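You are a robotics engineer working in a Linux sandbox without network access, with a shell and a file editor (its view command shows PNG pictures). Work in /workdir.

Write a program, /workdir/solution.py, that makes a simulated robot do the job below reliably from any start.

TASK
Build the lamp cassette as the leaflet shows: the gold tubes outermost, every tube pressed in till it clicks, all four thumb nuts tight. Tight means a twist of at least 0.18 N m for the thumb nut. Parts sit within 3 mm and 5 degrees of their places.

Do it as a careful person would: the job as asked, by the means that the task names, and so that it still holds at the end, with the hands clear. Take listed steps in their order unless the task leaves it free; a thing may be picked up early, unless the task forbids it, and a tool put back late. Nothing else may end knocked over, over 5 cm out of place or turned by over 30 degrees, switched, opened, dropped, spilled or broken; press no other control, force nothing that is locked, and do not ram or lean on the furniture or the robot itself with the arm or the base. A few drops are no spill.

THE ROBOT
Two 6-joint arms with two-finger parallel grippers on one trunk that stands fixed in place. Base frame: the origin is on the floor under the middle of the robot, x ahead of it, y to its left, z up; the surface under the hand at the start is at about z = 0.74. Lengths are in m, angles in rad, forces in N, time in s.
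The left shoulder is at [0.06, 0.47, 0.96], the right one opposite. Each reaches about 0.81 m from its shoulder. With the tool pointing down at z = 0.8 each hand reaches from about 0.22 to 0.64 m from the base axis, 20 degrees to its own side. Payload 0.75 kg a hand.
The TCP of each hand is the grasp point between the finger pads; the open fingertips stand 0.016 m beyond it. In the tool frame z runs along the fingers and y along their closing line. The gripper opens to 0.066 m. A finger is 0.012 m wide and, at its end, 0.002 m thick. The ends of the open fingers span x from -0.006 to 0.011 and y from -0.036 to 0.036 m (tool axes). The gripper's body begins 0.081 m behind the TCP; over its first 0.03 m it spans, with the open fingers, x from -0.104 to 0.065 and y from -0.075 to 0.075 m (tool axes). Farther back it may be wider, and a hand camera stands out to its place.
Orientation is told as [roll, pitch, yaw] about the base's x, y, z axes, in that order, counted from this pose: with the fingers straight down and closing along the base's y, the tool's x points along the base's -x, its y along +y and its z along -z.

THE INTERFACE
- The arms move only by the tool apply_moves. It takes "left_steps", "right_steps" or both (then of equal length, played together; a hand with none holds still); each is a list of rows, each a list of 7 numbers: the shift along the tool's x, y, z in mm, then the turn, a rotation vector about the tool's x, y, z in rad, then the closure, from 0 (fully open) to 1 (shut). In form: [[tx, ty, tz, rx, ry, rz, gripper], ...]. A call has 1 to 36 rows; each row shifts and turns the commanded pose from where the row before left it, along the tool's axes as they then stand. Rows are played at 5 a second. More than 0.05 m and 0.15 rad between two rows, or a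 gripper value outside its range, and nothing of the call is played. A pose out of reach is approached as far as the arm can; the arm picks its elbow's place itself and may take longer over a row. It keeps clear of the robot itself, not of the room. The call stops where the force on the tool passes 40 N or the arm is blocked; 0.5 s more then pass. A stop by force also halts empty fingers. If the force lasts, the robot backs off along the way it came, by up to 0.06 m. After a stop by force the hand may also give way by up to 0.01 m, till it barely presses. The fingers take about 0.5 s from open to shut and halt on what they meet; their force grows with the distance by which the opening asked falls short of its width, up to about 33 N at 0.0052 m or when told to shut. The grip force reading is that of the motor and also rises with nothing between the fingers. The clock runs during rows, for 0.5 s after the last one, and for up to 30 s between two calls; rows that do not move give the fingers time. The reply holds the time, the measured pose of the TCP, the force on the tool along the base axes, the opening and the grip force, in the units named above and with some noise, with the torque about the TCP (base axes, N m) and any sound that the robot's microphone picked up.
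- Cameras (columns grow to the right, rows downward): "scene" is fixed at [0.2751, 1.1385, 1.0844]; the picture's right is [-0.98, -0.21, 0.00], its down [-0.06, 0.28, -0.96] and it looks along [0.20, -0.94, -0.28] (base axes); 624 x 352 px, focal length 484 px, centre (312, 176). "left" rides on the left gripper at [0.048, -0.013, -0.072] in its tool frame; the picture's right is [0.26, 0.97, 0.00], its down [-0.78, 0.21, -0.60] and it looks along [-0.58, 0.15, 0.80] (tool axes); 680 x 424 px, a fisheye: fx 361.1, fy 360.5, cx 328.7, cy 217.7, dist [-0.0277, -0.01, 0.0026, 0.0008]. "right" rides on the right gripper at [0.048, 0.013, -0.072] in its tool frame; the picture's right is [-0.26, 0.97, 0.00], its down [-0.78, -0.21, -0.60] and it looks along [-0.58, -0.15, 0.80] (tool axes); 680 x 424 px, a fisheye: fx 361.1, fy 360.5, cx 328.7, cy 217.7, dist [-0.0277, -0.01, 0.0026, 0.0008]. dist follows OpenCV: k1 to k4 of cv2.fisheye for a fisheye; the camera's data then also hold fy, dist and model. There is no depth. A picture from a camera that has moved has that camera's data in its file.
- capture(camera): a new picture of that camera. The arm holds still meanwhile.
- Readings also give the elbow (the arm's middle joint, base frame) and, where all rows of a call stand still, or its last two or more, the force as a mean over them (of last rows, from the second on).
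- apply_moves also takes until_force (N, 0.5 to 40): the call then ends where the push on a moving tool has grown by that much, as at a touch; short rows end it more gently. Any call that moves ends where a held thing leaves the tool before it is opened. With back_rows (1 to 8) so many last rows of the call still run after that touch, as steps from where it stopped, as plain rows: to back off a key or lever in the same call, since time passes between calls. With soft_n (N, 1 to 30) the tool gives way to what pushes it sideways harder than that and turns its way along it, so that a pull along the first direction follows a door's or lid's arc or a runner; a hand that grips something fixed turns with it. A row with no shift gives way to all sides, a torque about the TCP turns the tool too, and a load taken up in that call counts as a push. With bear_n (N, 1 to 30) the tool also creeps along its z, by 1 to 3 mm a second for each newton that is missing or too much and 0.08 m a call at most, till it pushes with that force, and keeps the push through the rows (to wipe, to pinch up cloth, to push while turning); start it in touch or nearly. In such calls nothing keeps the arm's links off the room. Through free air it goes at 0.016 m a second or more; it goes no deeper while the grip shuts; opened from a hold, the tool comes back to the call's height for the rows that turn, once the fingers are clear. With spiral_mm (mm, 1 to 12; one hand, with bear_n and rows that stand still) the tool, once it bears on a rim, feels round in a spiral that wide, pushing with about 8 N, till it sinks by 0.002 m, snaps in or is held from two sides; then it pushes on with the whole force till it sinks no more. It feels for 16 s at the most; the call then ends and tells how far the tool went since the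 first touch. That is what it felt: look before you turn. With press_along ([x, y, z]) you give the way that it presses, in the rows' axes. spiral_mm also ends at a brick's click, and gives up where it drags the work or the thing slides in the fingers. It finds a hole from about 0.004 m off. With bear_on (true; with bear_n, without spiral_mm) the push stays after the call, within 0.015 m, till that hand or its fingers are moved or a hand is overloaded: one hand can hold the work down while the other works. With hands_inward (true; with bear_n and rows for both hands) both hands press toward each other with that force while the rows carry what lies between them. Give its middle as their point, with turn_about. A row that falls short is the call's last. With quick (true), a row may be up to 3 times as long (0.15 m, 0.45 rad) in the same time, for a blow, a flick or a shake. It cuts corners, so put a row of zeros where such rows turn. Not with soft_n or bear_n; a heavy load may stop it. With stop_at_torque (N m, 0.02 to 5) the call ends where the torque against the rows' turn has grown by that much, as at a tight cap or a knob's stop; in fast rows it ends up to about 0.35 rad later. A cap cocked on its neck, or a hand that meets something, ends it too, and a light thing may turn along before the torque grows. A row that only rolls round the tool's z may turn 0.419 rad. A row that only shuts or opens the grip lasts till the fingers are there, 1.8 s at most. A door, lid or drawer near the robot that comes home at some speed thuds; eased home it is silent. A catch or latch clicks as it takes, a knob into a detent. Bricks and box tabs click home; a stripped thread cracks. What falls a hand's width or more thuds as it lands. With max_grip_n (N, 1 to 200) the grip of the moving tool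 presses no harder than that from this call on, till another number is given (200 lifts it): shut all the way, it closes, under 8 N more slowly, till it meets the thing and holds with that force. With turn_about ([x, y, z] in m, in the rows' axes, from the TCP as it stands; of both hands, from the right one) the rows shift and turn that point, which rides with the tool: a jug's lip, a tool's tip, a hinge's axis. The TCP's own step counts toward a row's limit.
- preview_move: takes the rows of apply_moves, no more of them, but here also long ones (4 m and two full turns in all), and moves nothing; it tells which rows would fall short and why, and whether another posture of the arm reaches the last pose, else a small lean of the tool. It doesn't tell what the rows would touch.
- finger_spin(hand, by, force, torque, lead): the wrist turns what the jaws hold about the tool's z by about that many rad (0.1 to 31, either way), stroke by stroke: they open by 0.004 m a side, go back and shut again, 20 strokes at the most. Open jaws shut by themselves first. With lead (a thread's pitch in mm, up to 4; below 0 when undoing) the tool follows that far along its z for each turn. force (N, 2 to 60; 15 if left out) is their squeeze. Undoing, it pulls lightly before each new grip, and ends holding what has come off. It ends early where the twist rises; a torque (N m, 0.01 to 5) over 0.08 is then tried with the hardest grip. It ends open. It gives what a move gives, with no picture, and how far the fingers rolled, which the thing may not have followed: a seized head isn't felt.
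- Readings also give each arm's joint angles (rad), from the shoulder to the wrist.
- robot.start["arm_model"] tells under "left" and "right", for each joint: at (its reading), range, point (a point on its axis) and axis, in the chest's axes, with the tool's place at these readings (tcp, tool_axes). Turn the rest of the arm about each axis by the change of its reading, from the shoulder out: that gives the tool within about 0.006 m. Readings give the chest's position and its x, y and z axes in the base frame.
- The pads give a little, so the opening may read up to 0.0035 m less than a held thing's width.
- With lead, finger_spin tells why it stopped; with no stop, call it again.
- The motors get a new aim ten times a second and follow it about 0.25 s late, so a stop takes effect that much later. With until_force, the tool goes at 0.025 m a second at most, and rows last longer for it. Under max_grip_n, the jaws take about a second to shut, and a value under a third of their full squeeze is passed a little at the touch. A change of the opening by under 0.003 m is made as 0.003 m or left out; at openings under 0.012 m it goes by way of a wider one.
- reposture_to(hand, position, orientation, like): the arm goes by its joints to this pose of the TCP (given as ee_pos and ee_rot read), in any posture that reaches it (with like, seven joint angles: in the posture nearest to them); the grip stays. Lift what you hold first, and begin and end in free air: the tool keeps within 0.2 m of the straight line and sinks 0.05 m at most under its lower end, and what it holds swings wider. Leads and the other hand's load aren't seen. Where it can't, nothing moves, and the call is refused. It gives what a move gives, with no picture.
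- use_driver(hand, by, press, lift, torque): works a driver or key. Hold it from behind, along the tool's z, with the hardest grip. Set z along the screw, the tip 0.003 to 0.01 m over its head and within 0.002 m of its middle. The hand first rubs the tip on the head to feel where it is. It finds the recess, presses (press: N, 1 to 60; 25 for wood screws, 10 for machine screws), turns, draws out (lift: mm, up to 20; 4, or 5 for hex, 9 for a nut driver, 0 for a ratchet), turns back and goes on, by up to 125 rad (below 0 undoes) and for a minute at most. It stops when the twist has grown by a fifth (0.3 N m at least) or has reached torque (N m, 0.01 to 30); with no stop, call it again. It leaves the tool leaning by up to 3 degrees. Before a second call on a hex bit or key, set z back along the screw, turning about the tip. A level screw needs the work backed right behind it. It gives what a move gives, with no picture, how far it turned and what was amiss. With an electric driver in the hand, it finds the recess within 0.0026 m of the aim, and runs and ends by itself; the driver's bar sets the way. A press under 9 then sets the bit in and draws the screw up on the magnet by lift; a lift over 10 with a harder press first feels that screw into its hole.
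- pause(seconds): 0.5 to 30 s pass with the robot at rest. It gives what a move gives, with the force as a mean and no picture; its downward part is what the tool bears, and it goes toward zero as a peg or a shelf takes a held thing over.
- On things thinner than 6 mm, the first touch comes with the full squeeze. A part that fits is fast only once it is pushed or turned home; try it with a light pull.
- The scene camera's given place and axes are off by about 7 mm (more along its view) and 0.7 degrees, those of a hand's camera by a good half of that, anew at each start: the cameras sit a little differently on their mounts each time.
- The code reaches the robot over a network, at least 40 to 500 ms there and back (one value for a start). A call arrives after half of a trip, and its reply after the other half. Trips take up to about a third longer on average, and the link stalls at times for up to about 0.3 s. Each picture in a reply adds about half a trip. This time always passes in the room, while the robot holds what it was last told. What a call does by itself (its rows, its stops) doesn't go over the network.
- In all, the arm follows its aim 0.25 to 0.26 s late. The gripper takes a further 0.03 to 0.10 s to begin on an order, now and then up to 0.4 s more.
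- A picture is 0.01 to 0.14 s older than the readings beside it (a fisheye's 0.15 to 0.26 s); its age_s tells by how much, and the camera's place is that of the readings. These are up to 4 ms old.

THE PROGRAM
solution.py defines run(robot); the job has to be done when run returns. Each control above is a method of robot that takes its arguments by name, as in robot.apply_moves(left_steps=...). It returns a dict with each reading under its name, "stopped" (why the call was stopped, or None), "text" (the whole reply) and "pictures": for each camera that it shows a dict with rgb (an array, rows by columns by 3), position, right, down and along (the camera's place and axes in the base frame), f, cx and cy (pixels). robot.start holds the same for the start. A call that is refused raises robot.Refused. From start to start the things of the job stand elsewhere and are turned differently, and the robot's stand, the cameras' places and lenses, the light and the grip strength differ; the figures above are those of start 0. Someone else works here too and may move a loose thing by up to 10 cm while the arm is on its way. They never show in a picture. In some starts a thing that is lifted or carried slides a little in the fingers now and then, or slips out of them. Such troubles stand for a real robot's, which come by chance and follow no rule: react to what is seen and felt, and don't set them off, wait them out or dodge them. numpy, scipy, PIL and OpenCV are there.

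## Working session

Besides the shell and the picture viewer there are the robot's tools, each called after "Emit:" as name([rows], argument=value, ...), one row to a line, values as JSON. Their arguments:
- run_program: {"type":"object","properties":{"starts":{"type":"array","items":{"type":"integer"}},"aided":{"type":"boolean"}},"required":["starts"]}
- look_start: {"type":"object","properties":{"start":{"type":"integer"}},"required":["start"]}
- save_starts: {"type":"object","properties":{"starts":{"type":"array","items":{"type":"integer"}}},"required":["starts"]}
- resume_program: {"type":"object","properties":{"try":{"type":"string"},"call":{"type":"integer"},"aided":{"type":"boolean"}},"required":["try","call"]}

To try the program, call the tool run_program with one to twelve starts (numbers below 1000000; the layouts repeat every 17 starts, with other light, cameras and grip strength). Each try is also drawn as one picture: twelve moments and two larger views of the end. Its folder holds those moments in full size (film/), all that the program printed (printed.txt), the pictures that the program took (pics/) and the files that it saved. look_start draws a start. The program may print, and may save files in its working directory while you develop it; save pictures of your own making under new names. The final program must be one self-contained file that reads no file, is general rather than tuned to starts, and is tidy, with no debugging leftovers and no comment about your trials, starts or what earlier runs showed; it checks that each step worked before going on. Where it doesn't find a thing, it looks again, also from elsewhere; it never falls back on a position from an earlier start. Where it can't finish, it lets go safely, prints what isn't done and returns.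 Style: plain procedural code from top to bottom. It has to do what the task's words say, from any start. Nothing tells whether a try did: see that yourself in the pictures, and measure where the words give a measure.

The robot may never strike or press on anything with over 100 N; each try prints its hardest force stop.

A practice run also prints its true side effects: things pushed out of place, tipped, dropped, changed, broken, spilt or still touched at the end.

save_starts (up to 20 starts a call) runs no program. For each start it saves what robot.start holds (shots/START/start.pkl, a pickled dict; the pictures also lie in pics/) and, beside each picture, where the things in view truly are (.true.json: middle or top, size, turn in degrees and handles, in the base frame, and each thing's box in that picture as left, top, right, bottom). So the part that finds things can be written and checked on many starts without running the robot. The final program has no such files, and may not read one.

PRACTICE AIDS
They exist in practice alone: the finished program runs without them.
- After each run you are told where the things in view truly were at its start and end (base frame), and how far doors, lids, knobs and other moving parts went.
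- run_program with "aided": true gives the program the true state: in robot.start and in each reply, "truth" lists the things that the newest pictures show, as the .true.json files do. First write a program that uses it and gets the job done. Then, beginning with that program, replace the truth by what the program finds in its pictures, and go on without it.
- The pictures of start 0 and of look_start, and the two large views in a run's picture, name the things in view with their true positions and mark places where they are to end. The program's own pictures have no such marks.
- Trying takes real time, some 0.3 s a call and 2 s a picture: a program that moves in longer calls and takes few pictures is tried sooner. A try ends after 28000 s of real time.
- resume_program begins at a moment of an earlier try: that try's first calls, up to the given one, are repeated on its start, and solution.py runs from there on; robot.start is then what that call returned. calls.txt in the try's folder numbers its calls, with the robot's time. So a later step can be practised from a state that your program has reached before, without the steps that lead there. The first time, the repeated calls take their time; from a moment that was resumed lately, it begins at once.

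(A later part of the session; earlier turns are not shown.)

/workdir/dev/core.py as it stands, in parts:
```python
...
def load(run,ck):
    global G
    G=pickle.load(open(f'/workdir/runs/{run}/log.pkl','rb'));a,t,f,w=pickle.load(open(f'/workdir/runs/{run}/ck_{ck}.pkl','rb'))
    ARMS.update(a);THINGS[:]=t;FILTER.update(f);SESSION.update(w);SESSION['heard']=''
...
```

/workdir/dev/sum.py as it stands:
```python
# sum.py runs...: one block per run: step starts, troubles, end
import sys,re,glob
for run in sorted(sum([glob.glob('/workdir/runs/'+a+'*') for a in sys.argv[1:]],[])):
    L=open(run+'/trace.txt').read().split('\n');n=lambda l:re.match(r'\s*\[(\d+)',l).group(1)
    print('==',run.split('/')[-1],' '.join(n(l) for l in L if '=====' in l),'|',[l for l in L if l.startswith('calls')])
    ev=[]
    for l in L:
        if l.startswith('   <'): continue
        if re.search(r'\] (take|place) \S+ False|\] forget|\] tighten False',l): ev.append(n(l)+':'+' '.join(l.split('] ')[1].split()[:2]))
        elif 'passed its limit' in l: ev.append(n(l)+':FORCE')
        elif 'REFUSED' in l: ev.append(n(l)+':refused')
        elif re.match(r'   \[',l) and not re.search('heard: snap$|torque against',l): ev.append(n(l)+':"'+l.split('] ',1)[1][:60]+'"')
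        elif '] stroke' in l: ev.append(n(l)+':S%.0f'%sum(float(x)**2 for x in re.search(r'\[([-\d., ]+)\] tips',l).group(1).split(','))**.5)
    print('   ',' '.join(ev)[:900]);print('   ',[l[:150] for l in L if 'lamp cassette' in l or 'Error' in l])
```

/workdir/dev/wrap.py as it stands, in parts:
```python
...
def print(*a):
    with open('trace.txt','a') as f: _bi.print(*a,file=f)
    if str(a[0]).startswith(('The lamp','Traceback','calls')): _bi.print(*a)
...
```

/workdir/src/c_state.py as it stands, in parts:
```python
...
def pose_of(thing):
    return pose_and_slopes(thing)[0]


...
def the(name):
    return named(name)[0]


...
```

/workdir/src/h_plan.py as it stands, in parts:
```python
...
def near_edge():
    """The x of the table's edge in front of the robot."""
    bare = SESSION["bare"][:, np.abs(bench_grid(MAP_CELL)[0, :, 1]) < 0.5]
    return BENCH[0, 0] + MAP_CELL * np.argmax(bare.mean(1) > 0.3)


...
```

Emit:
run_program(starts=[134,135,136,137,138,139,140,141,142,143,144,145], aided=true)

```text
start 134: the program ran to its end; ended at 1840 s after 1136 calls; force stops 0; side effects: none; picture: runs/045_start134/film.png
truly, at the start (base frame, m): cassette housing middle [0.325, 0.153, 0.771], turned 179.0 degrees; wire guard middle [0.407, -0.073, 0.753], turned 84.0 degrees; end cover middle [0.426, 0.629, 0.75], turned -66.0 degrees; end cover middle [0.363, -0.325, 0.75], turned -157.0 degrees; gold quartz tube middle [0.33, 0.402, 0.761], turned -84.0 degrees; ruby quartz tube middle [0.297, 0.398, 0.761], turned -84.0 degrees; ruby quartz tube middle [0.364, 0.406, 0.761], turned -84.0 degrees; ruby quartz tube middle [0.466, 0.417, 0.761], turned -84.0 degrees; ruby quartz tube middle [0.398, 0.409, 0.761], turned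 -84.0 degrees; gold quartz tube middle [0.432, 0.413, 0.761], turned -84.0 degrees; thumb nut middle [0.21, 0.402, 0.749], turned -114.0 degrees; thumb nut middle [0.23, 0.479, 0.749], turned -161.0 degrees; thumb nut middle [0.51, 0.266, 0.749], turned -135.0 degrees; thumb nut middle [0.203, 0.315, 0.749], turned 39.0 degrees; lamp cradle middle [0.383, 0.408, 0.749], turned -84.0 degrees; cassette leaflet middle [0.662, 0.065, 0.873], turned -95.0 degrees
truly, at the end (base frame, m): cassette housing middle [0.355, -0.01, 0.771], turned -179.0 degrees; wire guard middle [0.355, -0.009, 0.793], turned -179.0 degrees; end cover middle [0.453, -0.007, 0.795], turned 1.0 degrees; end cover middle [0.257, -0.012, 0.795], turned -179.0 degrees; gold quartz tube middle [0.354, 0.075, 0.768], turned 1.0 degrees; ruby quartz tube middle [0.354, 0.041, 0.768], turned 1.0 degrees; ruby quartz tube middle [0.355, 0.007, 0.768], turned 1.0 degrees; ruby quartz tube middle [0.356, -0.061, 0.768], turned 1.0 degrees; ruby quartz tube middle [0.356, -0.027, 0.768], turned 1.0 degrees; gold quartz tube middle [0.357, -0.095, 0.768], turned 1.0 degrees; thumb nut middle [0.244, 0.068, 0.797], turned 156.0 degrees; thumb nut middle [0.464, 0.072, 0.797], turned -131.0 degrees; thumb nut middle [0.467, -0.088, 0.797], turned -114.0 degrees; thumb nut middle [0.247, -0.092, 0.797], turned -126.0 degrees; lamp cradle middle [0.378, 0.408, 0.749], turned -84.0 degrees
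The lamp cassette is built.
calls 1137 pictures 183 real 2145 cpu 65

start 135: the program ran to its end; ended at 1757 s after 1258 calls; force stops 1, the hardest at 40 N; side effects: none; picture: runs/045_start135/film.png
truly, at the start (base frame, m): cassette housing middle [0.399, 0.074, 0.771], turned -1.0 degrees; wire guard middle [0.446, -0.159, 0.753], turned -83.0 degrees; end cover middle [0.454, 0.577, 0.75], turned 7.0 degrees; end cover middle [0.43, -0.389, 0.75], turned -128.0 degrees; gold quartz tube middle [0.379, 0.324, 0.761], turned -96.0 degrees; ruby quartz tube middle [0.345, 0.327, 0.761], turned -96.0 degrees; ruby quartz tube middle [0.413, 0.321, 0.761], turned -96.0 degrees; ruby quartz tube middle [0.514, 0.311, 0.761], turned -96.0 degrees; ruby quartz tube middle [0.447, 0.318, 0.761], turned -96.0 degrees; gold quartz tube middle [0.481, 0.314, 0.761], turned -96.0 degrees; thumb nut middle [0.266, 0.442, 0.749], turned -104.0 degrees; thumb nut middle [0.376, 0.578, 0.749], turned -103.0 degrees; thumb nut middle [0.267, 0.494, 0.749], turned 154.0 degrees; thumb nut middle [0.247, 0.254, 0.749], turned 47.0 degrees; lamp cradle middle [0.431, 0.319, 0.749], turned -96.0 degrees; cassette leaflet middle [0.697, 0.222, 0.873], turned -87.0 degrees
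truly, at the end (base frame, m): cassette housing middle [0.381, -0.044, 0.771], turned 1.0 degrees; wire guard middle [0.38, -0.044, 0.793], turned 1.0 degrees; end cover middle [0.284, -0.047, 0.795], turned -179.0 degrees; end cover middle [0.478, -0.043, 0.795], turned 1.0 degrees; gold quartz tube middle [0.379, 0.041, 0.768], turned 1.0 degrees; ruby quartz tube middle [0.38, 0.007, 0.768], turned 1.0 degrees; ruby quartz tube middle [0.381, -0.027, 0.768], turned 1.0 degrees; ruby quartz tube middle [0.381, -0.061, 0.768], turned 1.0 degrees; ruby quartz tube middle [0.382, -0.095, 0.768], turned 1.0 degrees; gold quartz tube middle [0.383, -0.129, 0.768], turned 1.0 degrees; thumb nut middle [0.273, -0.126, 0.797], turned -119.0 degrees; thumb nut middle [0.493, -0.122, 0.797], turned 93.0 degrees; thumb nut middle [0.27, 0.034, 0.797], turned 75.0 degrees; thumb nut middle [0.489, 0.038, 0.797], turned 97.0 degrees; lamp cradle middle [0.425, 0.32, 0.749], turned -95.0 degrees
The lamp cassette is built.
calls 1259 pictures 190 real 2218 cpu 159

start 136: the program ran to its end; ended at 1657 s after 1178 calls; force stops 0; side effects: none; picture: runs/045_start136/film.png
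truly, at the start (base frame, m): cassette housing middle [0.486, 0.05, 0.771], turned 180.0 degrees; wire guard middle [0.435, -0.2, 0.753], turned -107.0 degrees; end cover middle [0.608, 0.547, 0.75], turned 36.0 degrees; end cover middle [0.589, -0.47, 0.75], turned 101.0 degrees; gold quartz tube middle [0.411, 0.292, 0.761], turned -94.0 degrees; ruby quartz tube middle [0.377, 0.295, 0.761], turned -94.0 degrees; ruby quartz tube middle [0.445, 0.29, 0.761], turned -94.0 degrees; ruby quartz tube middle [0.546, 0.283, 0.761], turned -94.0 degrees; ruby quartz tube middle [0.478, 0.288, 0.761], turned -94.0 degrees; gold quartz tube middle [0.512, 0.286, 0.761], turned -94.0 degrees; thumb nut middle [0.324, 0.428, 0.749], turned -133.0 degrees; thumb nut middle [0.308, 0.189, 0.749], turned 96.0 degrees; thumb nut middle [0.285, 0.055, 0.749], turned -25.0 degrees; thumb nut middle [0.302, 0.271, 0.749], turned 18.0 degrees; lamp cradle middle [0.463, 0.289, 0.749], turned -94.0 degrees
truly, at the end (base frame, m): cassette housing middle [0.368, -0.012, 0.771], turned -179.0 degrees; wire guard middle [0.367, -0.011, 0.793], turned -179.0 degrees; end cover middle [0.466, -0.009, 0.795], turned 1.0 degrees; end cover middle [0.271, -0.015, 0.795], turned -179.0 degrees; gold quartz tube middle [0.37, -0.097, 0.768], turned 1.0 degrees; ruby quartz tube middle [0.368, -0.029, 0.768], turned 1.0 degrees; ruby quartz tube middle [0.369, -0.063, 0.768], turned 1.0 degrees; ruby quartz tube middle [0.367, 0.039, 0.768], turned 1.0 degrees; ruby quartz tube middle [0.367, 0.005, 0.768], turned 1.0 degrees; gold quartz tube middle [0.366, 0.073, 0.768], turned 1.0 degrees; thumb nut middle [0.26, -0.094, 0.797], turned -174.0 degrees; thumb nut middle [0.256, 0.065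, 0.797], turned -8.0 degrees; thumb nut middle [0.48, -0.09, 0.797], turned -21.0 degrees; thumb nut middle [0.476, 0.07, 0.797], turned 25.0 degrees; lamp cradle middle [0.461, 0.289, 0.749], turned -94.0 degrees
The lamp cassette is built.
calls 1179 pictures 198 real 1938 cpu 63

start 137: the program ran to its end; ended at 1785 s after 1423 calls; force stops 0; side effects: none; picture: runs/045_start137/film.png
truly, at the start (base frame, m): cassette housing middle [0.537, 0.098, 0.771], turned -94.0 degrees; wire guard middle [0.512, -0.146, 0.753], turned -91.0 degrees; end cover middle [0.484, 0.607, 0.75], turned -144.0 degrees; end cover middle [0.53, -0.351, 0.75], turned 91.0 degrees; gold quartz tube middle [0.493, 0.355, 0.761], turned -90.0 degrees; ruby quartz tube middle [0.459, 0.355, 0.761], turned -90.0 degrees; ruby quartz tube middle [0.527, 0.355, 0.761], turned -90.0 degrees; ruby quartz tube middle [0.629, 0.355, 0.761], turned -90.0 degrees; ruby quartz tube middle [0.561, 0.355, 0.761], turned -90.0 degrees; gold quartz tube middle [0.595, 0.355, 0.761], turned -90.0 degrees; thumb nut middle [0.404, 0.406, 0.749], turned -73.0 degrees; thumb nut middle [0.343, 0.35, 0.749], turned 100.0 degrees; thumb nut middle [0.398, 0.298, 0.749], turned 5.0 degrees; thumb nut middle [0.362, 0.188, 0.749], turned 47.0 degrees; lamp cradle middle [0.545, 0.355, 0.749], turned -90.0 degrees
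truly, at the end (base frame, m): cassette housing middle [0.413, 0.002, 0.771], turned -90.0 degrees; wire guard middle [0.412, 0.003, 0.793], turned -90.0 degrees; end cover middle [0.413, 0.099, 0.795], turned 90.0 degrees; end cover middle [0.412, -0.096, 0.795], turned -90.0 degrees; gold quartz tube middle [0.498, 0.002, 0.768], turned 90.0 degrees; ruby quartz tube middle [0.464, 0.002, 0.768], turned -90.0 degrees; ruby quartz tube middle [0.43, 0.002, 0.768], turned -90.0 degrees; ruby quartz tube middle [0.362, 0.003, 0.768], turned -90.0 degrees; ruby quartz tube middle [0.396, 0.002, 0.768], turned -90.0 degrees; gold quartz tube middle [0.328, 0.003, 0.768], turned -90.0 degrees; thumb nut middle [0.334, 0.113, 0.797], turned -115.0 degrees; thumb nut middle [0.492, -0.108, 0.797], turned -23.0 degrees; thumb nut middle [0.494, 0.112, 0.797], turned -99.0 degrees; thumb nut middle [0.332, -0.107, 0.797], turned 23.0 degrees; lamp cradle middle [0.539, 0.356, 0.749], turned -90.0 degrees
The lamp cassette is built.
calls 1424 pictures 241 real 2152 cpu 92

start 138: the program ran to its end; ended at 1506 s after 1130 calls; force stops 0; side effects: none; picture: runs/045_start138/film.png
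truly, at the start (base frame, m): cassette housing middle [0.433, 0.06, 0.771], turned -92.0 degrees; wire guard middle [0.491, -0.219, 0.753], turned -90.0 degrees; end cover middle [0.497, 0.533, 0.75], turned 87.0 degrees; end cover middle [0.364, -0.375, 0.75], turned -83.0 degrees; gold quartz tube middle [0.396, 0.311, 0.761], turned -89.0 degrees; ruby quartz tube middle [0.362, 0.31, 0.761], turned -89.0 degrees; ruby quartz tube middle [0.43, 0.311, 0.761], turned -89.0 degrees; ruby quartz tube middle [0.532, 0.313, 0.761], turned -89.0 degrees; ruby quartz tube middle [0.464, 0.312, 0.761], turned -89.0 degrees; gold quartz tube middle [0.498, 0.312, 0.761], turned -89.0 degrees; thumb nut middle [0.246, 0.365, 0.749], turned 153.0 degrees; thumb nut middle [0.248, 0.17, 0.749], turned -133.0 degrees; thumb nut middle [0.404, 0.446, 0.749], turned 170.0 degrees; thumb nut middle [0.265, 0.254, 0.749], turned 79.0 degrees; lamp cradle middle [0.449, 0.311, 0.749], turned -89.0 degrees; cassette leaflet middle [0.74, 0.038, 0.873], turned -85.0 degrees
truly, at the end (base frame, m): cassette housing middle [0.362, 0.058, 0.771], turned -88.0 degrees; wire guard middle [0.362, 0.059, 0.793], turned -88.0 degrees; end cover middle [0.36, 0.155, 0.795], turned 92.0 degrees; end cover middle [0.365, -0.039, 0.795], turned -88.0 degrees; gold quartz tube middle [0.447, 0.061, 0.768], turned 92.0 degrees; ruby quartz tube middle [0.413, 0.06, 0.768], turned 92.0 degrees; ruby quartz tube middle [0.311, 0.057, 0.768], turned -88.0 degrees; ruby quartz tube middle [0.379, 0.059, 0.768], turned -88.0 degrees; ruby quartz tube middle [0.345, 0.058, 0.768], turned -88.0 degrees; gold quartz tube middle [0.277, 0.056, 0.768], turned -88.0 degrees; thumb nut middle [0.445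, -0.049, 0.797], turned -140.0 degrees; thumb nut middle [0.285, -0.054, 0.797], turned -55.0 degrees; thumb nut middle [0.439, 0.171, 0.797], turned 126.0 degrees; thumb nut middle [0.279, 0.166, 0.797], turned 63.0 degrees; lamp cradle middle [0.446, 0.312, 0.749], turned -89.0 degrees
The lamp cassette is built.
calls 1131 pictures 184 real 1759 cpu 57

start 139: the program ran to its end; ended at 1863 s after 1320 calls; force stops 1, the hardest at 40 N; side effects: none; picture: runs/045_start139/film.png
truly, at the start (base frame, m): cassette housing middle [0.46, 0.1, 0.771], turned -90.0 degrees; wire guard middle [0.534, -0.183, 0.753], turned 8.0 degrees; end cover middle [0.529, 0.506, 0.75], turned -93.0 degrees; end cover middle [0.387, -0.359, 0.75], turned 87.0 degrees; gold quartz tube middle [0.413, 0.354, 0.761], turned -90.0 degrees; ruby quartz tube middle [0.379, 0.354, 0.761], turned -90.0 degrees; ruby quartz tube middle [0.447, 0.354, 0.761], turned -90.0 degrees; ruby quartz tube middle [0.549, 0.353, 0.761], turned -90.0 degrees; ruby quartz tube middle [0.481, 0.354, 0.761], turned -90.0 degrees; gold quartz tube middle [0.515, 0.353, 0.761], turned -90.0 degrees; thumb nut middle [0.309, 0.302, 0.749], turned -147.0 degrees; thumb nut middle [0.366, 0.566, 0.749], turned -167.0 degrees; thumb nut middle [0.366, 0.493, 0.749], turned 148.0 degrees; thumb nut middle [0.637, 0.094, 0.749], turned -39.0 degrees; lamp cradle middle [0.465, 0.354, 0.749], turned -90.0 degrees
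truly, at the end (base frame, m): cassette housing middle [0.37, 0.025, 0.771], turned -88.0 degrees; wire guard middle [0.37, 0.024, 0.793], turned 92.0 degrees; end cover middle [0.367, 0.121, 0.795], turned 92.0 degrees; end cover middle [0.374, -0.074, 0.795], turned -88.0 degrees; gold quartz tube middle [0.285, 0.022, 0.768], turned -88.0 degrees; ruby quartz tube middle [0.421, 0.026, 0.768], turned -88.0 degrees; ruby quartz tube middle [0.319, 0.023, 0.768], turned -88.0 degrees; ruby quartz tube middle [0.387, 0.025, 0.768], turned -88.0 degrees; ruby quartz tube middle [0.353, 0.024, 0.768], turned -88.0 degrees; gold quartz tube middle [0.455, 0.027, 0.768], turned -88.0 degrees; thumb nut middle [0.294, -0.088, 0.797], turned -81.0 degrees; thumb nut middle [0.446, 0.137, 0.797], turned 137.0 degrees; thumb nut middle [0.286, 0.132, 0.797], turned 91.0 degrees; thumb nut middle [0.454, -0.083, 0.797], turned -91.0 degrees; lamp cradle middle [0.463, 0.354, 0.749], turned -91.0 degrees
The lamp cassette is built.
calls 1321 pictures 218 real 2239 cpu 73

start 140: the program ran to its end; ended at 1530 s after 1195 calls; force stops 0; side effects: none; picture: runs/045_start140/film.png
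truly, at the start (base frame, m): cassette housing middle [0.503, 0.149, 0.771], turned 80.0 degrees; wire guard middle [0.635, -0.137, 0.753], turned -178.0 degrees; end cover middle [0.504, 0.552, 0.75], turned -92.0 degrees; end cover middle [0.497, -0.248, 0.75], turned -3.0 degrees; gold quartz tube middle [0.493, 0.405, 0.761], turned -90.0 degrees; ruby quartz tube middle [0.459, 0.405, 0.761], turned -90.0 degrees; ruby quartz tube middle [0.527, 0.405, 0.761], turned -90.0 degrees; ruby quartz tube middle [0.629, 0.405, 0.761], turned -90.0 degrees; ruby quartz tube middle [0.561, 0.405, 0.761], turned -90.0 degrees; gold quartz tube middle [0.595, 0.405, 0.761], turned -90.0 degrees; thumb nut middle [0.344, 0.512, 0.749], turned -133.0 degrees; thumb nut middle [0.566, 0.669, 0.749], turned -100.0 degrees; thumb nut middle [0.378, 0.363, 0.749], turned 151.0 degrees; thumb nut middle [0.476, 0.633, 0.749], turned -112.0 degrees; lamp cradle middle [0.545, 0.405, 0.749], turned -90.0 degrees
truly, at the end (base frame, m): cassette housing middle [0.373, 0.049, 0.77], turned 85.0 degrees; wire guard middle [0.372, 0.05, 0.792], turned -95.0 degrees; end cover middle [0.381, 0.146, 0.794], turned 85.0 degrees; end cover middle [0.364, -0.048, 0.793], turned -95.0 degrees; gold quartz tube middle [0.458, 0.041, 0.768], turned -95.0 degrees; ruby quartz tube middle [0.424, 0.044, 0.768], turned -95.0 degrees; ruby quartz tube middle [0.39, 0.047, 0.767], turned -95.0 degrees; ruby quartz tube middle [0.323, 0.053, 0.766], turned -95.0 degrees; ruby quartz tube middle [0.356, 0.05, 0.767], turned -95.0 degrees; gold quartz tube middle [0.289, 0.056, 0.766], turned -95.0 degrees; thumb nut middle [0.443, -0.068, 0.796], turned 59.0 degrees; thumb nut middle [0.284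, -0.054, 0.794], turned 149.0 degrees; thumb nut middle [0.303, 0.166, 0.795], turned 110.0 degrees; thumb nut middle [0.463, 0.151, 0.797], turned -171.0 degrees; lamp cradle middle [0.541, 0.405, 0.749], turned -90.0 degrees
The lamp cassette is built.
calls 1196 pictures 185 real 1812 cpu 65

start 141: the program ran to its end; ended at 1552 s after 1307 calls; force stops 0; side effects: none; picture: runs/045_start141/film.png
truly, at the start (base frame, m): cassette housing middle [0.443, 0.047, 0.771], turned -85.0 degrees; wire guard middle [0.437, -0.186, 0.753], turned -90.0 degrees; end cover middle [0.346, 0.548, 0.75], turned 77.0 degrees; end cover middle [0.382, -0.434, 0.75], turned -60.0 degrees; gold quartz tube middle [0.388, 0.323, 0.761], turned -85.0 degrees; ruby quartz tube middle [0.354, 0.32, 0.761], turned -85.0 degrees; ruby quartz tube middle [0.421, 0.325, 0.761], turned -85.0 degrees; ruby quartz tube middle [0.523, 0.333, 0.761], turned -85.0 degrees; ruby quartz tube middle [0.455, 0.328, 0.761], turned -85.0 degrees; gold quartz tube middle [0.489, 0.331, 0.761], turned -85.0 degrees; thumb nut middle [0.597, 0.342, 0.749], turned 3.0 degrees; thumb nut middle [0.245, 0.406, 0.749], turned -158.0 degrees; thumb nut middle [0.259, 0.202, 0.749], turned 56.0 degrees; thumb nut middle [0.265, 0.043, 0.749], turned -96.0 degrees; lamp cradle middle [0.44, 0.327, 0.749], turned -85.0 degrees; cassette leaflet middle [0.742, 0.038, 0.873], turned -100.0 degrees
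truly, at the end (base frame, m): cassette housing middle [0.371, 0.004, 0.771], turned -83.0 degrees; wire guard middle [0.371, 0.004, 0.793], turned -83.0 degrees; end cover middle [0.36, 0.1, 0.795], turned 97.0 degrees; end cover middle [0.382, -0.094, 0.795], turned -83.0 degrees; gold quartz tube middle [0.456, 0.014, 0.768], turned 97.0 degrees; ruby quartz tube middle [0.422, 0.01, 0.768], turned 97.0 degrees; ruby quartz tube middle [0.321, -0.002, 0.768], turned -83.0 degrees; ruby quartz tube middle [0.388, 0.006, 0.768], turned -83.0 degrees; ruby quartz tube middle [0.354, 0.002, 0.768], turned -83.0 degrees; gold quartz tube middle [0.287, -0.006, 0.768], turned -83.0 degrees; thumb nut middle [0.305, -0.115, 0.797], turned -41.0 degrees; thumb nut middle [0.464, -0.096, 0.797], turned -94.0 degrees; thumb nut middle [0.438, 0.123, 0.797], turned 44.0 degrees; thumb nut middle [0.279, 0.104, 0.797], turned -10.0 degrees; lamp cradle middle [0.435, 0.327, 0.749], turned -85.0 degrees
The lamp cassette is built.
calls 1308 pictures 199 real 1909 cpu 69

start 142: the program ran to its end; ended at 1848 s after 1223 calls; force stops 0; side effects: none; picture: runs/045_start142/film.png
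truly, at the start (base frame, m): cassette housing middle [0.485, 0.032, 0.771], turned -97.0 degrees; wire guard middle [0.426, -0.242, 0.753], turned -90.0 degrees; end cover middle [0.47, 0.455, 0.75], turned -90.0 degrees; end cover middle [0.578, -0.425, 0.75], turned 102.0 degrees; gold quartz tube middle [0.457, 0.296, 0.761], turned -85.0 degrees; ruby quartz tube middle [0.423, 0.293, 0.761], turned -85.0 degrees; ruby quartz tube middle [0.491, 0.299, 0.761], turned -85.0 degrees; ruby quartz tube middle [0.592, 0.308, 0.761], turned -85.0 degrees; ruby quartz tube middle [0.524, 0.302, 0.761], turned -85.0 degrees; gold quartz tube middle [0.558, 0.305, 0.761], turned -85.0 degrees; thumb nut middle [0.312, 0.127, 0.749], turned -133.0 degrees; thumb nut middle [0.317, 0.348, 0.749], turned -23.0 degrees; thumb nut middle [0.32, 0.436, 0.749], turned 122.0 degrees; thumb nut middle [0.351, 0.262, 0.749], turned -92.0 degrees; lamp cradle middle [0.509, 0.301, 0.749], turned -85.0 degrees
truly, at the end (base frame, m): cassette housing middle [0.366, 0.048, 0.771], turned -95.0 degrees; wire guard middle [0.366, 0.048, 0.793], turned 85.0 degrees; end cover middle [0.375, 0.146, 0.795], turned 85.0 degrees; end cover middle [0.356, -0.049, 0.795], turned -96.0 degrees; gold quartz tube middle [0.45, 0.04, 0.768], turned 85.0 degrees; ruby quartz tube middle [0.383, 0.046, 0.768], turned -95.0 degrees; ruby quartz tube middle [0.417, 0.043, 0.768], turned -95.0 degrees; ruby quartz tube middle [0.315, 0.052, 0.768], turned -95.0 degrees; ruby quartz tube middle [0.349, 0.049, 0.768], turned -95.0 degrees; gold quartz tube middle [0.281, 0.056, 0.768], turned -95.0 degrees; thumb nut middle [0.296, 0.165, 0.797], turned -2.0 degrees; thumb nut middle [0.276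, -0.054, 0.797], turned 164.0 degrees; thumb nut middle [0.435, -0.069, 0.797], turned 145.0 degrees; thumb nut middle [0.456, 0.15, 0.797], turned -111.0 degrees; lamp cradle middle [0.502, 0.301, 0.749], turned -85.0 degrees
The lamp cassette is built.
calls 1224 pictures 208 real 2137 cpu 73

start 143: the program ran to its end; ended at 1669 s after 1282 calls; force stops 0; side effects: none; picture: runs/045_start143/film.png
truly, at the start (base frame, m): cassette housing middle [0.443, 0.106, 0.771], turned -88.0 degrees; wire guard middle [0.433, -0.142, 0.753], turned -95.0 degrees; end cover middle [0.488, 0.612, 0.75], turned 83.0 degrees; end cover middle [0.363, -0.366, 0.75], turned -74.0 degrees; gold quartz tube middle [0.378, 0.399, 0.761], turned -95.0 degrees; ruby quartz tube middle [0.345, 0.401, 0.761], turned -95.0 degrees; ruby quartz tube middle [0.412, 0.396, 0.761], turned -95.0 degrees; ruby quartz tube middle [0.514, 0.387, 0.761], turned -95.0 degrees; ruby quartz tube middle [0.446, 0.393, 0.761], turned -95.0 degrees; gold quartz tube middle [0.48, 0.39, 0.761], turned -95.0 degrees; thumb nut middle [0.259, 0.123, 0.749], turned 16.0 degrees; thumb nut middle [0.667, 0.391, 0.749], turned -84.0 degrees; thumb nut middle [0.247, 0.489, 0.749], turned 69.0 degrees; thumb nut middle [0.26, 0.246, 0.749], turned 142.0 degrees; lamp cradle middle [0.431, 0.394, 0.749], turned -95.0 degrees
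truly, at the end (base frame, m): cassette housing middle [0.374, 0.01, 0.771], turned -85.0 degrees; wire guard middle [0.374, 0.01, 0.793], turned -86.0 degrees; end cover middle [0.366, 0.106, 0.795], turned 95.0 degrees; end cover middle [0.381, -0.088, 0.795], turned -85.0 degrees; gold quartz tube middle [0.459, 0.017, 0.768], turned 95.0 degrees; ruby quartz tube middle [0.425, 0.014, 0.768], turned -85.0 degrees; ruby quartz tube middle [0.391, 0.011, 0.768], turned -85.0 degrees; ruby quartz tube middle [0.357, 0.009, 0.768], turned -85.0 degrees; ruby quartz tube middle [0.323, 0.006, 0.768], turned -85.0 degrees; gold quartz tube middle [0.289, 0.003, 0.768], turned -86.0 degrees; thumb nut middle [0.445, 0.126, 0.797], turned -133.0 degrees; thumb nut middle [0.463, -0.093, 0.797], turned -157.0 degrees; thumb nut middle [0.303, -0.106, 0.797], turned 149.0 degrees; thumb nut middle [0.286, 0.113, 0.797], turned 131.0 degrees; lamp cradle middle [0.428, 0.394, 0.749], turned -95.0 degrees
The lamp cassette is built.
calls 1283 pictures 204 real 2061 cpu 76

start 144: the program ran to its end; ended at 1689 s after 1384 calls; force stops 0; side effects: none; picture: runs/045_start144/film.png
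truly, at the start (base frame, m): cassette housing middle [0.446, 0.093, 0.771], turned -84.0 degrees; wire guard middle [0.458, -0.143, 0.753], turned -89.0 degrees; end cover middle [0.42, 0.505, 0.75], turned -90.0 degrees; end cover middle [0.443, -0.368, 0.75], turned 29.0 degrees; gold quartz tube middle [0.413, 0.362, 0.761], turned -89.0 degrees; ruby quartz tube middle [0.379, 0.361, 0.761], turned -89.0 degrees; ruby quartz tube middle [0.447, 0.363, 0.761], turned -89.0 degrees; ruby quartz tube middle [0.549, 0.364, 0.761], turned -89.0 degrees; ruby quartz tube middle [0.481, 0.363, 0.761], turned -89.0 degrees; gold quartz tube middle [0.515, 0.364, 0.761], turned -89.0 degrees; thumb nut middle [0.406, 0.609, 0.749], turned 158.0 degrees; thumb nut middle [0.254, 0.24, 0.749], turned -93.0 degrees; thumb nut middle [0.27, 0.181, 0.749], turned -16.0 degrees; thumb nut middle [0.251, 0.013, 0.749], turned -111.0 degrees; lamp cradle middle [0.466, 0.363, 0.749], turned -89.0 degrees; cassette leaflet middle [0.735, 0.064, 0.873], turned -89.0 degrees
truly, at the end (base frame, m): cassette housing middle [0.383, -0.007, 0.771], turned -83.0 degrees; wire guard middle [0.383, -0.006, 0.793], turned -83.0 degrees; end cover middle [0.37, 0.089, 0.795], turned 97.0 degrees; end cover middle [0.396, -0.105, 0.795], turned -83.0 degrees; gold quartz tube middle [0.468, 0.004, 0.768], turned -82.0 degrees; ruby quartz tube middle [0.434, 0.0, 0.768], turned -82.0 degrees; ruby quartz tube middle [0.333, -0.013, 0.768], turned -83.0 degrees; ruby quartz tube middle [0.4, -0.004, 0.768], turned -82.0 degrees; ruby quartz tube middle [0.367, -0.009, 0.768], turned -82.0 degrees; gold quartz tube middle [0.299, -0.018, 0.768], turned -82.0 degrees; thumb nut middle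 [0.448, 0.113, 0.797], turned 87.0 degrees; thumb nut middle [0.29, 0.092, 0.797], turned -108.0 degrees; thumb nut middle [0.318, -0.126, 0.797], turned -147.0 degrees; thumb nut middle [0.477, -0.105, 0.797], turned 130.0 degrees; lamp cradle middle [0.465, 0.363, 0.749], turned -89.0 degrees
The lamp cassette is built.
calls 1385 pictures 207 real 2111 cpu 77

start 145: the program ran to its end; ended at 1817 s after 1257 calls; force stops 4, the hardest at 40 N; side effects: none; picture: runs/045_start145/film.png
truly, at the start (base frame, m): cassette housing middle [0.512, 0.107, 0.771], turned 1.0 degrees; wire guard middle [0.465, -0.167, 0.753], turned -116.0 degrees; end cover middle [0.576, 0.582, 0.75], turned 105.0 degrees; end cover middle [0.539, -0.397, 0.75], turned -51.0 degrees; gold quartz tube middle [0.455, 0.354, 0.761], turned -89.0 degrees; ruby quartz tube middle [0.421, 0.353, 0.761], turned -89.0 degrees; ruby quartz tube middle [0.489, 0.355, 0.761], turned -89.0 degrees; ruby quartz tube middle [0.591, 0.357, 0.761], turned -89.0 degrees; ruby quartz tube middle [0.523, 0.355, 0.761], turned -89.0 degrees; gold quartz tube middle [0.557, 0.356, 0.761], turned -89.0 degrees; thumb nut middle [0.379, 0.487, 0.749], turned 92.0 degrees; thumb nut middle [0.326, 0.373, 0.749], turned -147.0 degrees; thumb nut middle [0.332, 0.28, 0.749], turned 50.0 degrees; thumb nut middle [0.321, 0.161, 0.749], turned 135.0 degrees; lamp cradle middle [0.508, 0.355, 0.749], turned -89.0 degrees
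truly, at the end (base frame, m): cassette housing middle [0.389, -0.053, 0.771], turned 3.0 degrees; wire guard middle [0.388, -0.052, 0.793], turned -177.0 degrees; end cover middle [0.486, -0.046, 0.795], turned 4.0 degrees; end cover middle [0.291, -0.06, 0.795], turned -177.0 degrees; gold quartz tube middle [0.394, -0.138, 0.768], turned 3.0 degrees; ruby quartz tube middle [0.386, -0.002, 0.768], turned 3.0 degrees; ruby quartz tube middle [0.392, -0.104, 0.768], turned 4.0 degrees; ruby quartz tube middle [0.388, -0.036, 0.768], turned 4.0 degrees; ruby quartz tube middle [0.39, -0.07, 0.768], turned 4.0 degrees; gold quartz tube middle [0.384, 0.032, 0.768], turned 4.0 degrees; thumb nut middle [0.494, 0.034, 0.797], turned 92.0 degrees; thumb nut middle [0.274, 0.02, 0.797], turned 175.0 degrees; thumb nut middle [0.504, -0.126, 0.797], turned 119.0 degrees; thumb nut middle [0.284, -0.139, 0.797], turned 16.0 degrees; lamp cradle middle [0.501, 0.356, 0.749], turned -89.0 degrees
The lamp cassette is built.
calls 1258 pictures 201 real 2129 cpu 72
```

```bash
cd /workdir; rm -rf src_bak5; cp -r src src_bak5; python3 dev/sum.py 045 | sed -E 's/[0-9]+:"stopped in row [0-9] \((left|right) hand\): the torque grew by the amount ?"//g'; grep -c TIPPED runs/045*/trace.txt
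```

```text
== 045_start134 0 38 51 54 109 165 216 274 329 383 448 496 546 590 636 681 731 830 922 1021 | ['calls 1137 pictures 183 real 2145 cpu 65']
    47:S17 407:S21 416:S19    1030:S27 
    ['The lamp cassette is built.']
== 045_start135 0 38 51 54 108 164 220 271 324 378 452 528 578 656 699 756 809 907 1018 1135 | ['calls 1259 pictures 190 real 2218 cpu 159']
    47:S15 402:S24 475:FORCE 475:S3 484:S25 604:S25 613:S24 622:S24    1143:S19 1152:S15 
    ['The lamp cassette is built.']
== 045_start136 0 38 115 118 196 250 305 360 430 480 526 575 622 668 711 754 797 886 977 1064 | ['calls 1179 pictures 198 real 1938 cpu 63']
    102:S18 111:S18 155:place ruby14    1072:S20 1081:S25 
    ['The lamp cassette is built.']
== 045_start137 0 152 213 216 272 329 386 443 515 592 659 708 774 822 865 908 980 1078 1188 1294 | ['calls 1424 pictures 241 real 2152 cpu 92']
    200:S20 209:S15 552:place gold15 616:S23 625:S19 933:S36 942:S25    1303:S19 1312:S20 
    ['The lamp cassette is built.']
== 045_start138 0 38 87 90 148 205 256 311 365 424 467 515 566 610 655 698 743 832 930 1027 | ['calls 1131 pictures 184 real 1759 cpu 57']
    74:S23 83:S21    
    ['The lamp cassette is built.']
== 045_start139 0 38 60 63 140 264 319 397 476 532 646 693 743 787 832 874 937 1029 1115 1214 | ['calls 1321 pictures 218 real 2239 cpu 73']
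    47:S18 56:S14 100:place ruby13 177:place ruby14 200:place ruby14 223:place ruby14 356:place ruby11 436:place gold12 556:FORCE 556:S2 565:S21 574:S16 897:S22    1223:S20 
    ['The lamp cassette is built.']
== 045_start140 0 38 60 63 121 177 235 289 345 402 494 546 594 637 680 723 778 879 981 1079 | ['calls 1196 pictures 185 real 1812 cpu 65']
    47:S21 56:S18 426:S17 435:S20    1088:S16 
    ['The lamp cassette is built.']
== 045_start141 0 38 82 85 140 194 251 310 366 448 578 627 674 722 765 810 867 974 1079 1187 | ['calls 1308 pictures 199 real 1909 cpu 69']
    74:S20 408:place gold12 516:place guard2 833:S20    1196:S20 
    ['The lamp cassette is built.']
== 045_start142 0 38 130 133 189 247 303 358 414 516 562 616 668 712 757 807 852 939 1037 1127 | ['calls 1224 pictures 208 real 2137 cpu 73']
    43:forget nut10 43:take nut10 116:S18 126:S13 451:place gold15 474:place gold15    
    ['The lamp cassette is built.']
== 045_start143 0 38 108 111 163 216 270 324 412 470 537 591 641 711 771 816 901 995 1086 1175 | ['calls 1283 pictures 204 real 2061 cpu 76']
    100:S19 375:place gold12 494:S27 503:S21 646:forget nut9 646:take nut9 839:S24 848:S25    1184:S20 
    ['The lamp cassette is built.']
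== 045_start144 0 38 105 108 164 219 274 330 384 442 660 709 758 802 845 890 962 1059 1150 1253 | ['calls 1385 pictures 207 real 2111 cpu 77']
    101:S19 466:S26 475:S20 540:place guard2 592:place guard2 913:S26 922:S18    1262:S23 1271:S23 
    ['The lamp cassette is built.']
== 045_start145 0 38 91 94 149 203 280 337 392 444 528 598 645 691 738 787 835 938 1040 1137 | ['calls 1258 pictures 201 real 2129 cpu 72']
    74:S19 83:S22 240:place ruby16 468:FORCE 468:S1 477:FORCE 477:S1 486:FORCE 486:S3 495:S21 552:FORCE 552:S2 561:S21    1145:S15 1154:S24 
    ['The lamp cassette is built.']
runs/045_start134/trace.txt:0
runs/045_start135/trace.txt:0
runs/045_start136/trace.txt:1
runs/045_start137/trace.txt:1
runs/045_start138/trace.txt:0
runs/045_start139/trace.txt:6
runs/045_start140/trace.txt:0
runs/045_start141/trace.txt:1
runs/045_start142/trace.txt:2
runs/045_start143/trace.txt:1
runs/045_start144/trace.txt:0
runs/045_start145/trace.txt:1
```

View /workdir/runs/045_start140/film.png

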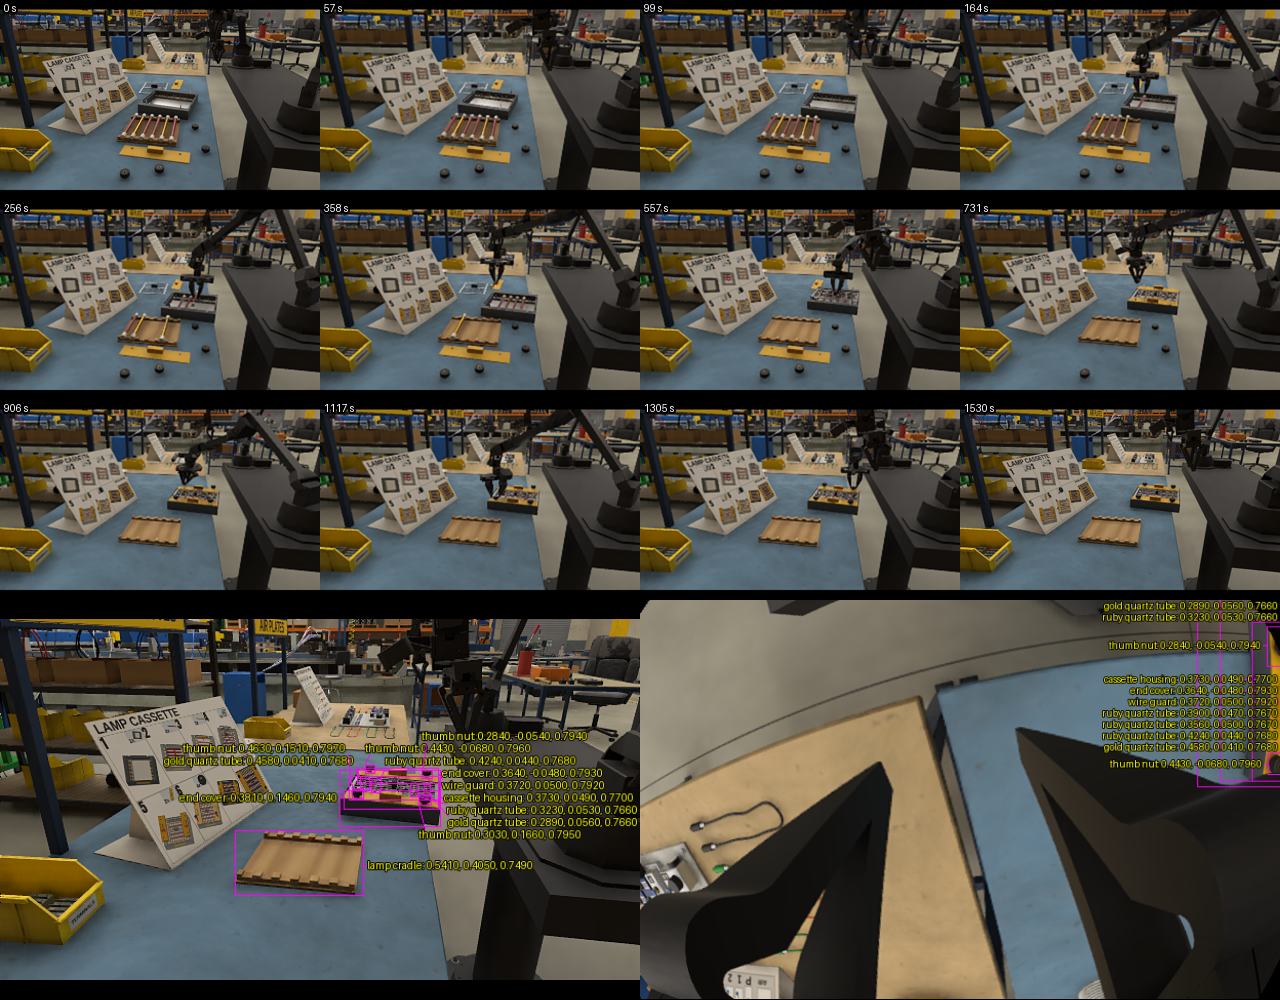

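```bash
cd /workdir; grep -E "shove|stroke|survey" runs/045_start140/trace.txt | cut -c1-260; cat dev/core.py; cat > /tmp/edge.py <<'E'
exec(open('/workdir/dev/core.py').read())
import re
for run in sorted(glob.glob('runs/04[45]*')):
    name=run.split('/')[-1];load(name,2);s=int(name.split('start')[1])
    T=open(run+'/trace.txt').read()
    m=re.findall(r'\] shove .*true \(\[([\d.]+), ([-\d.]+), ([\d.]+)\], ([-\d.]+), (\d+)',T)
    print(name,s%17,'edge %.3f'%near_edge(),'est %.3f'%pose_of(the('housing'))[0,3],[(a,c,e) for a,b,c,d,e in m])
E
python3 /tmp/edge.py
```

```text
[0 t=0] ===== survey []
[38 t=61] survey ['housing0 0.95', 'cradle1 0.83', 'guard2 0.92', 'cover3 1.00', 'cover5 0.99', 'nut7 1.00', 'nut8 0.98', 'nut9 0.98', 'nut10 0.97']
[47 t=81] stroke left True [20.6, -3.0, 2.7] tips z 29.1 lean 35
[56 t=95] stroke left True [17.7, -3.3, 2.4] tips z 28.3 lean 28
[60 t=100] shove [0.   0.11 0.  ] -> (array([402.52, 166.36]), np.float64(83.15503099812247)) true ([0.398, 0.163, 0.771], 83.0, 0)
[426 t=497] stroke left True [3.7, 16.5, 4.4] tips z 26.3 lean 26
[435 t=509] stroke left True [-0.8, 19.8, 3.8] tips z 26.0 lean 25
[439 t=518] shove [-0.09 -0.   -0.  ] -> (array([382.77,  84.52]), np.float64(82.63371801539569)) true ([0.38, 0.079, 0.771], 83.0, 0)
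[1088 t=1369] stroke left True [-0.1, 15.0, 5.7] tips z 28.1 lean 26
[1092 t=1377] shove [-0.03 -0.   -0.  ] -> (array([377.2 ,  54.41]), np.float64(85.22343210076482)) true ([0.373, 0.049, 0.77], 85.0, 1)
import glob,pickle,sys,os,time
for _f in sorted(glob.glob('/workdir/src/[a-y]_*.py')): exec(compile(open(_f).read(),_f,'exec'))
np.set_printoptions(precision=2,suppress=True,linewidth=200)
def reset(start):
    ARMS.clear();THINGS.clear();FILTER.update(x=np.zeros(0),P=np.zeros((0,0)))
    for h in HANDS: set_up_arm(start,h)
def pics(run):
    L=pickle.load(open(f'/workdir/runs/{run}/log.pkl','rb'));out=[];last=L[0][1]
    for e in L[1:]:
        r=e[1]
        if 'left_ee_pos' in r: last=r
        for c,p in r.get('pictures',{}).items(): out.append(dict(tag=e[0],cam=c,pic=p,r=last,truth=r.get('truth')))
    return L[0][1],out
def viewof(e):
    a=ARMS[e['cam']];a['width']=e['r'][e['cam']+'_grip_width'];return make_view(a,e['pic'])
def canvas(view,sc=1.5):
    im=(255*(view['rgb'][:,:,::-1]/255.)**0.7).astype(np.uint8)
    return cv2.resize(im,None,fx=sc,fy=sc,interpolation=cv2.INTER_CUBIC)
def dots(im,view,uv,good=None):
    sc=im.shape[1]/view['size'][0]
    for i,p in enumerate(uv): cv2.circle(im,(int((p[0]+.5)*sc*16-8),int((p[1]+.5)*sc*16-8)),13,(0,255,0) if good is None or good[i]>0.4 else (255,0,255),-1,cv2.LINE_AA,4)
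    return im
def sheet(ims,cols,out,rot=True):
    ims=[i[::-1,::-1] if rot else i for i in ims]
    while len(ims)%cols: ims.append(ims[0]*0)
    cv2.imwrite(out,np.vstack([np.hstack(ims[i:i+cols]) for i in range(0,len(ims),cols)]))
def cal(a):
    x=FILTER['x'];return 'off %s sag %s stand %s seat %s %s lens %s'%(x[a['offset']]/DEG,x[a['sag']]/DEG,x[a['stand']]/MM,x[a['seat'][:3]]/MM,x[a['seat'][3:]]/DEG,x[a['lens']]*[1,1,1,1,100])
def load(run,ck):
    global G
    G=pickle.load(open(f'/workdir/runs/{run}/log.pkl','rb'));a,t,f,w=pickle.load(open(f'/workdir/runs/{run}/ck_{ck}.pkl','rb'))
    ARMS.update(a);THINGS[:]=t;FILTER.update(f);SESSION.update(w);SESSION['heard']=''
def at(i):
    note([x[1] for x in G[:i] if 'left_ee_pos' in x[1]][-1]);cam=G[i][2][1]['camera'];return make_view(ARMS[cam],G[i][1]['pictures'][cam])
def six(p): return np.r_[p[:3,3]/MM,turn_of(p)/DEG]
def relsig(arm,th):
    p,s=pose_and_slopes(th);s=s-camera_and_slopes(arm)[1];s=np.vstack([point_slopes(s,p[:3,3])/MM,s[3:]/DEG]);return np.sqrt(np.diag(s@FILTER['P']@s.T))
def calsig(a):
    x=np.sqrt(np.diag(FILTER['P']));return 'off %s sag %s seat %s %s'%(x[a['offset']]/DEG,x[a['sag']]/DEG,x[a['seat'][:3]]/MM,x[a['seat'][3:]]/DEG)
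044_start117 15 edge 0.175 est 0.328 [('0.356', '0.771', '0'), ('0.357', '0.771', '0'), ('0.363', '0.771', '0'), ('0.365', '0.771', '0')]
044_start119 0 edge 0.255 est 0.491 [('0.367', '0.771', '0'), ('0.37', '0.771', '0')]
044_start120 1 edge 0.295 est 0.535 [('0.413', '0.771', '0'), ('0.412', '0.771', '0'), ('0.415', '0.771', '0'), ('0.416', '0.771', '0'), ('0.414', '0.771', '0')]
044_start122 3 edge 0.255 est 0.465 [('0.366', '0.771', '0'), ('0.371', '0.771', '0')]
044_start123 4 edge 0.300 est 0.505 [('0.409', '0.771', '0'), ('0.398', '0.771', '0'), ('0.395', '0.771', '0'), ('0.411', '0.771', '0'), ('0.395', '0.771', '0')]
044_start127 8 edge 0.195 est 0.439 [('0.372', '0.771', '0'), ('0.386', '0.771', '0'), ('0.375', '0.771', '0'), ('0.387', '0.771', '0')]
044_start128 9 edge 0.245 est 0.506 [('0.368', '0.771', '0'), ('0.377', '0.771', '0'), ('0.377', '0.771', '0'), ('0.389', '0.771', '0')]
044_start129 10 edge 0.215 est 0.479 [('0.35', '0.77', '1'), ('0.351', '0.77', '1')]
044_start130 11 edge 0.250 est 0.482 [('0.373', '0.771', '0'), ('0.349', '0.771', '0'), ('0.37', '0.771', '0'), ('0.363', '0.771', '0')]
044_start131 12 edge 0.295 est 0.514 [('0.419', '0.771', '0'), ('0.457', '0.771', '0'), ('0.449', '0.771', '0'), ('0.441', '0.771', '0'), ('0.431', '0.771', '0'), ('0.484', '0.771', '0')]
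044_start132 13 edge 0.255 est 0.488 [('0.368', '0.771', '0'), ('0.366', '0.771', '0'), ('0.372', '0.771', '0')]
044_start133 14 edge 0.300 est 0.519 [('0.415', '0.771', '0'), ('0.42', '0.771', '0'), ('0.426', '0.771', '0'), ('0.43', '0.771', '0'), ('0.436', '0.771', '0'), ('0.453', '0.771', '0'), ('0.455', '0.771', '0')]
045_start134 15 edge 0.180 est 0.328 [('0.354', '0.771', '0'), ('0.356', '0.771', '0'), ('0.355', '0.771', '0')]
045_start135 16 edge 0.200 est 0.394 [('0.366', '0.771', '0'), ('0.368', '0.771', '0'), ('0.373', '0.771', '0'), ('0.379', '0.771', '0'), ('0.383', '0.771', '0')]
045_start136 0 edge 0.255 est 0.492 [('0.365', '0.771', '0'), ('0.368', '0.771', '0')]Traceback (most recent call last):
  File "/tmp/edge.py", line 7, in <module>
    print(name,s%17,'edge %.3f'%near_edge(),'est %.3f'%pose_of(the('housing'))[0,3],[(a,c,e) for a,b,c,d,e in m])
                                                       ~~~~~~~^^^^^^^^^^^^^^^^
  File "/workdir/src/c_state.py", line 131, in pose_of
    return pose_and_slopes(thing)[0]
           ~~~~~~~~~~~~~~~^^^^^^^
  File "/workdir/src/c_state.py", line 127, in pose_and_slopes
    return nudged(pose @ thing["base"], slopes, thing["slot"])
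                  ~~~~~^~~~~~~~~~~~~~~
ValueError: matmul: Input operand 1 does not have enough dimensions (has 0, gufunc core with signature (n?,k),(k,m?)->(n?,m?) requires 1)
```

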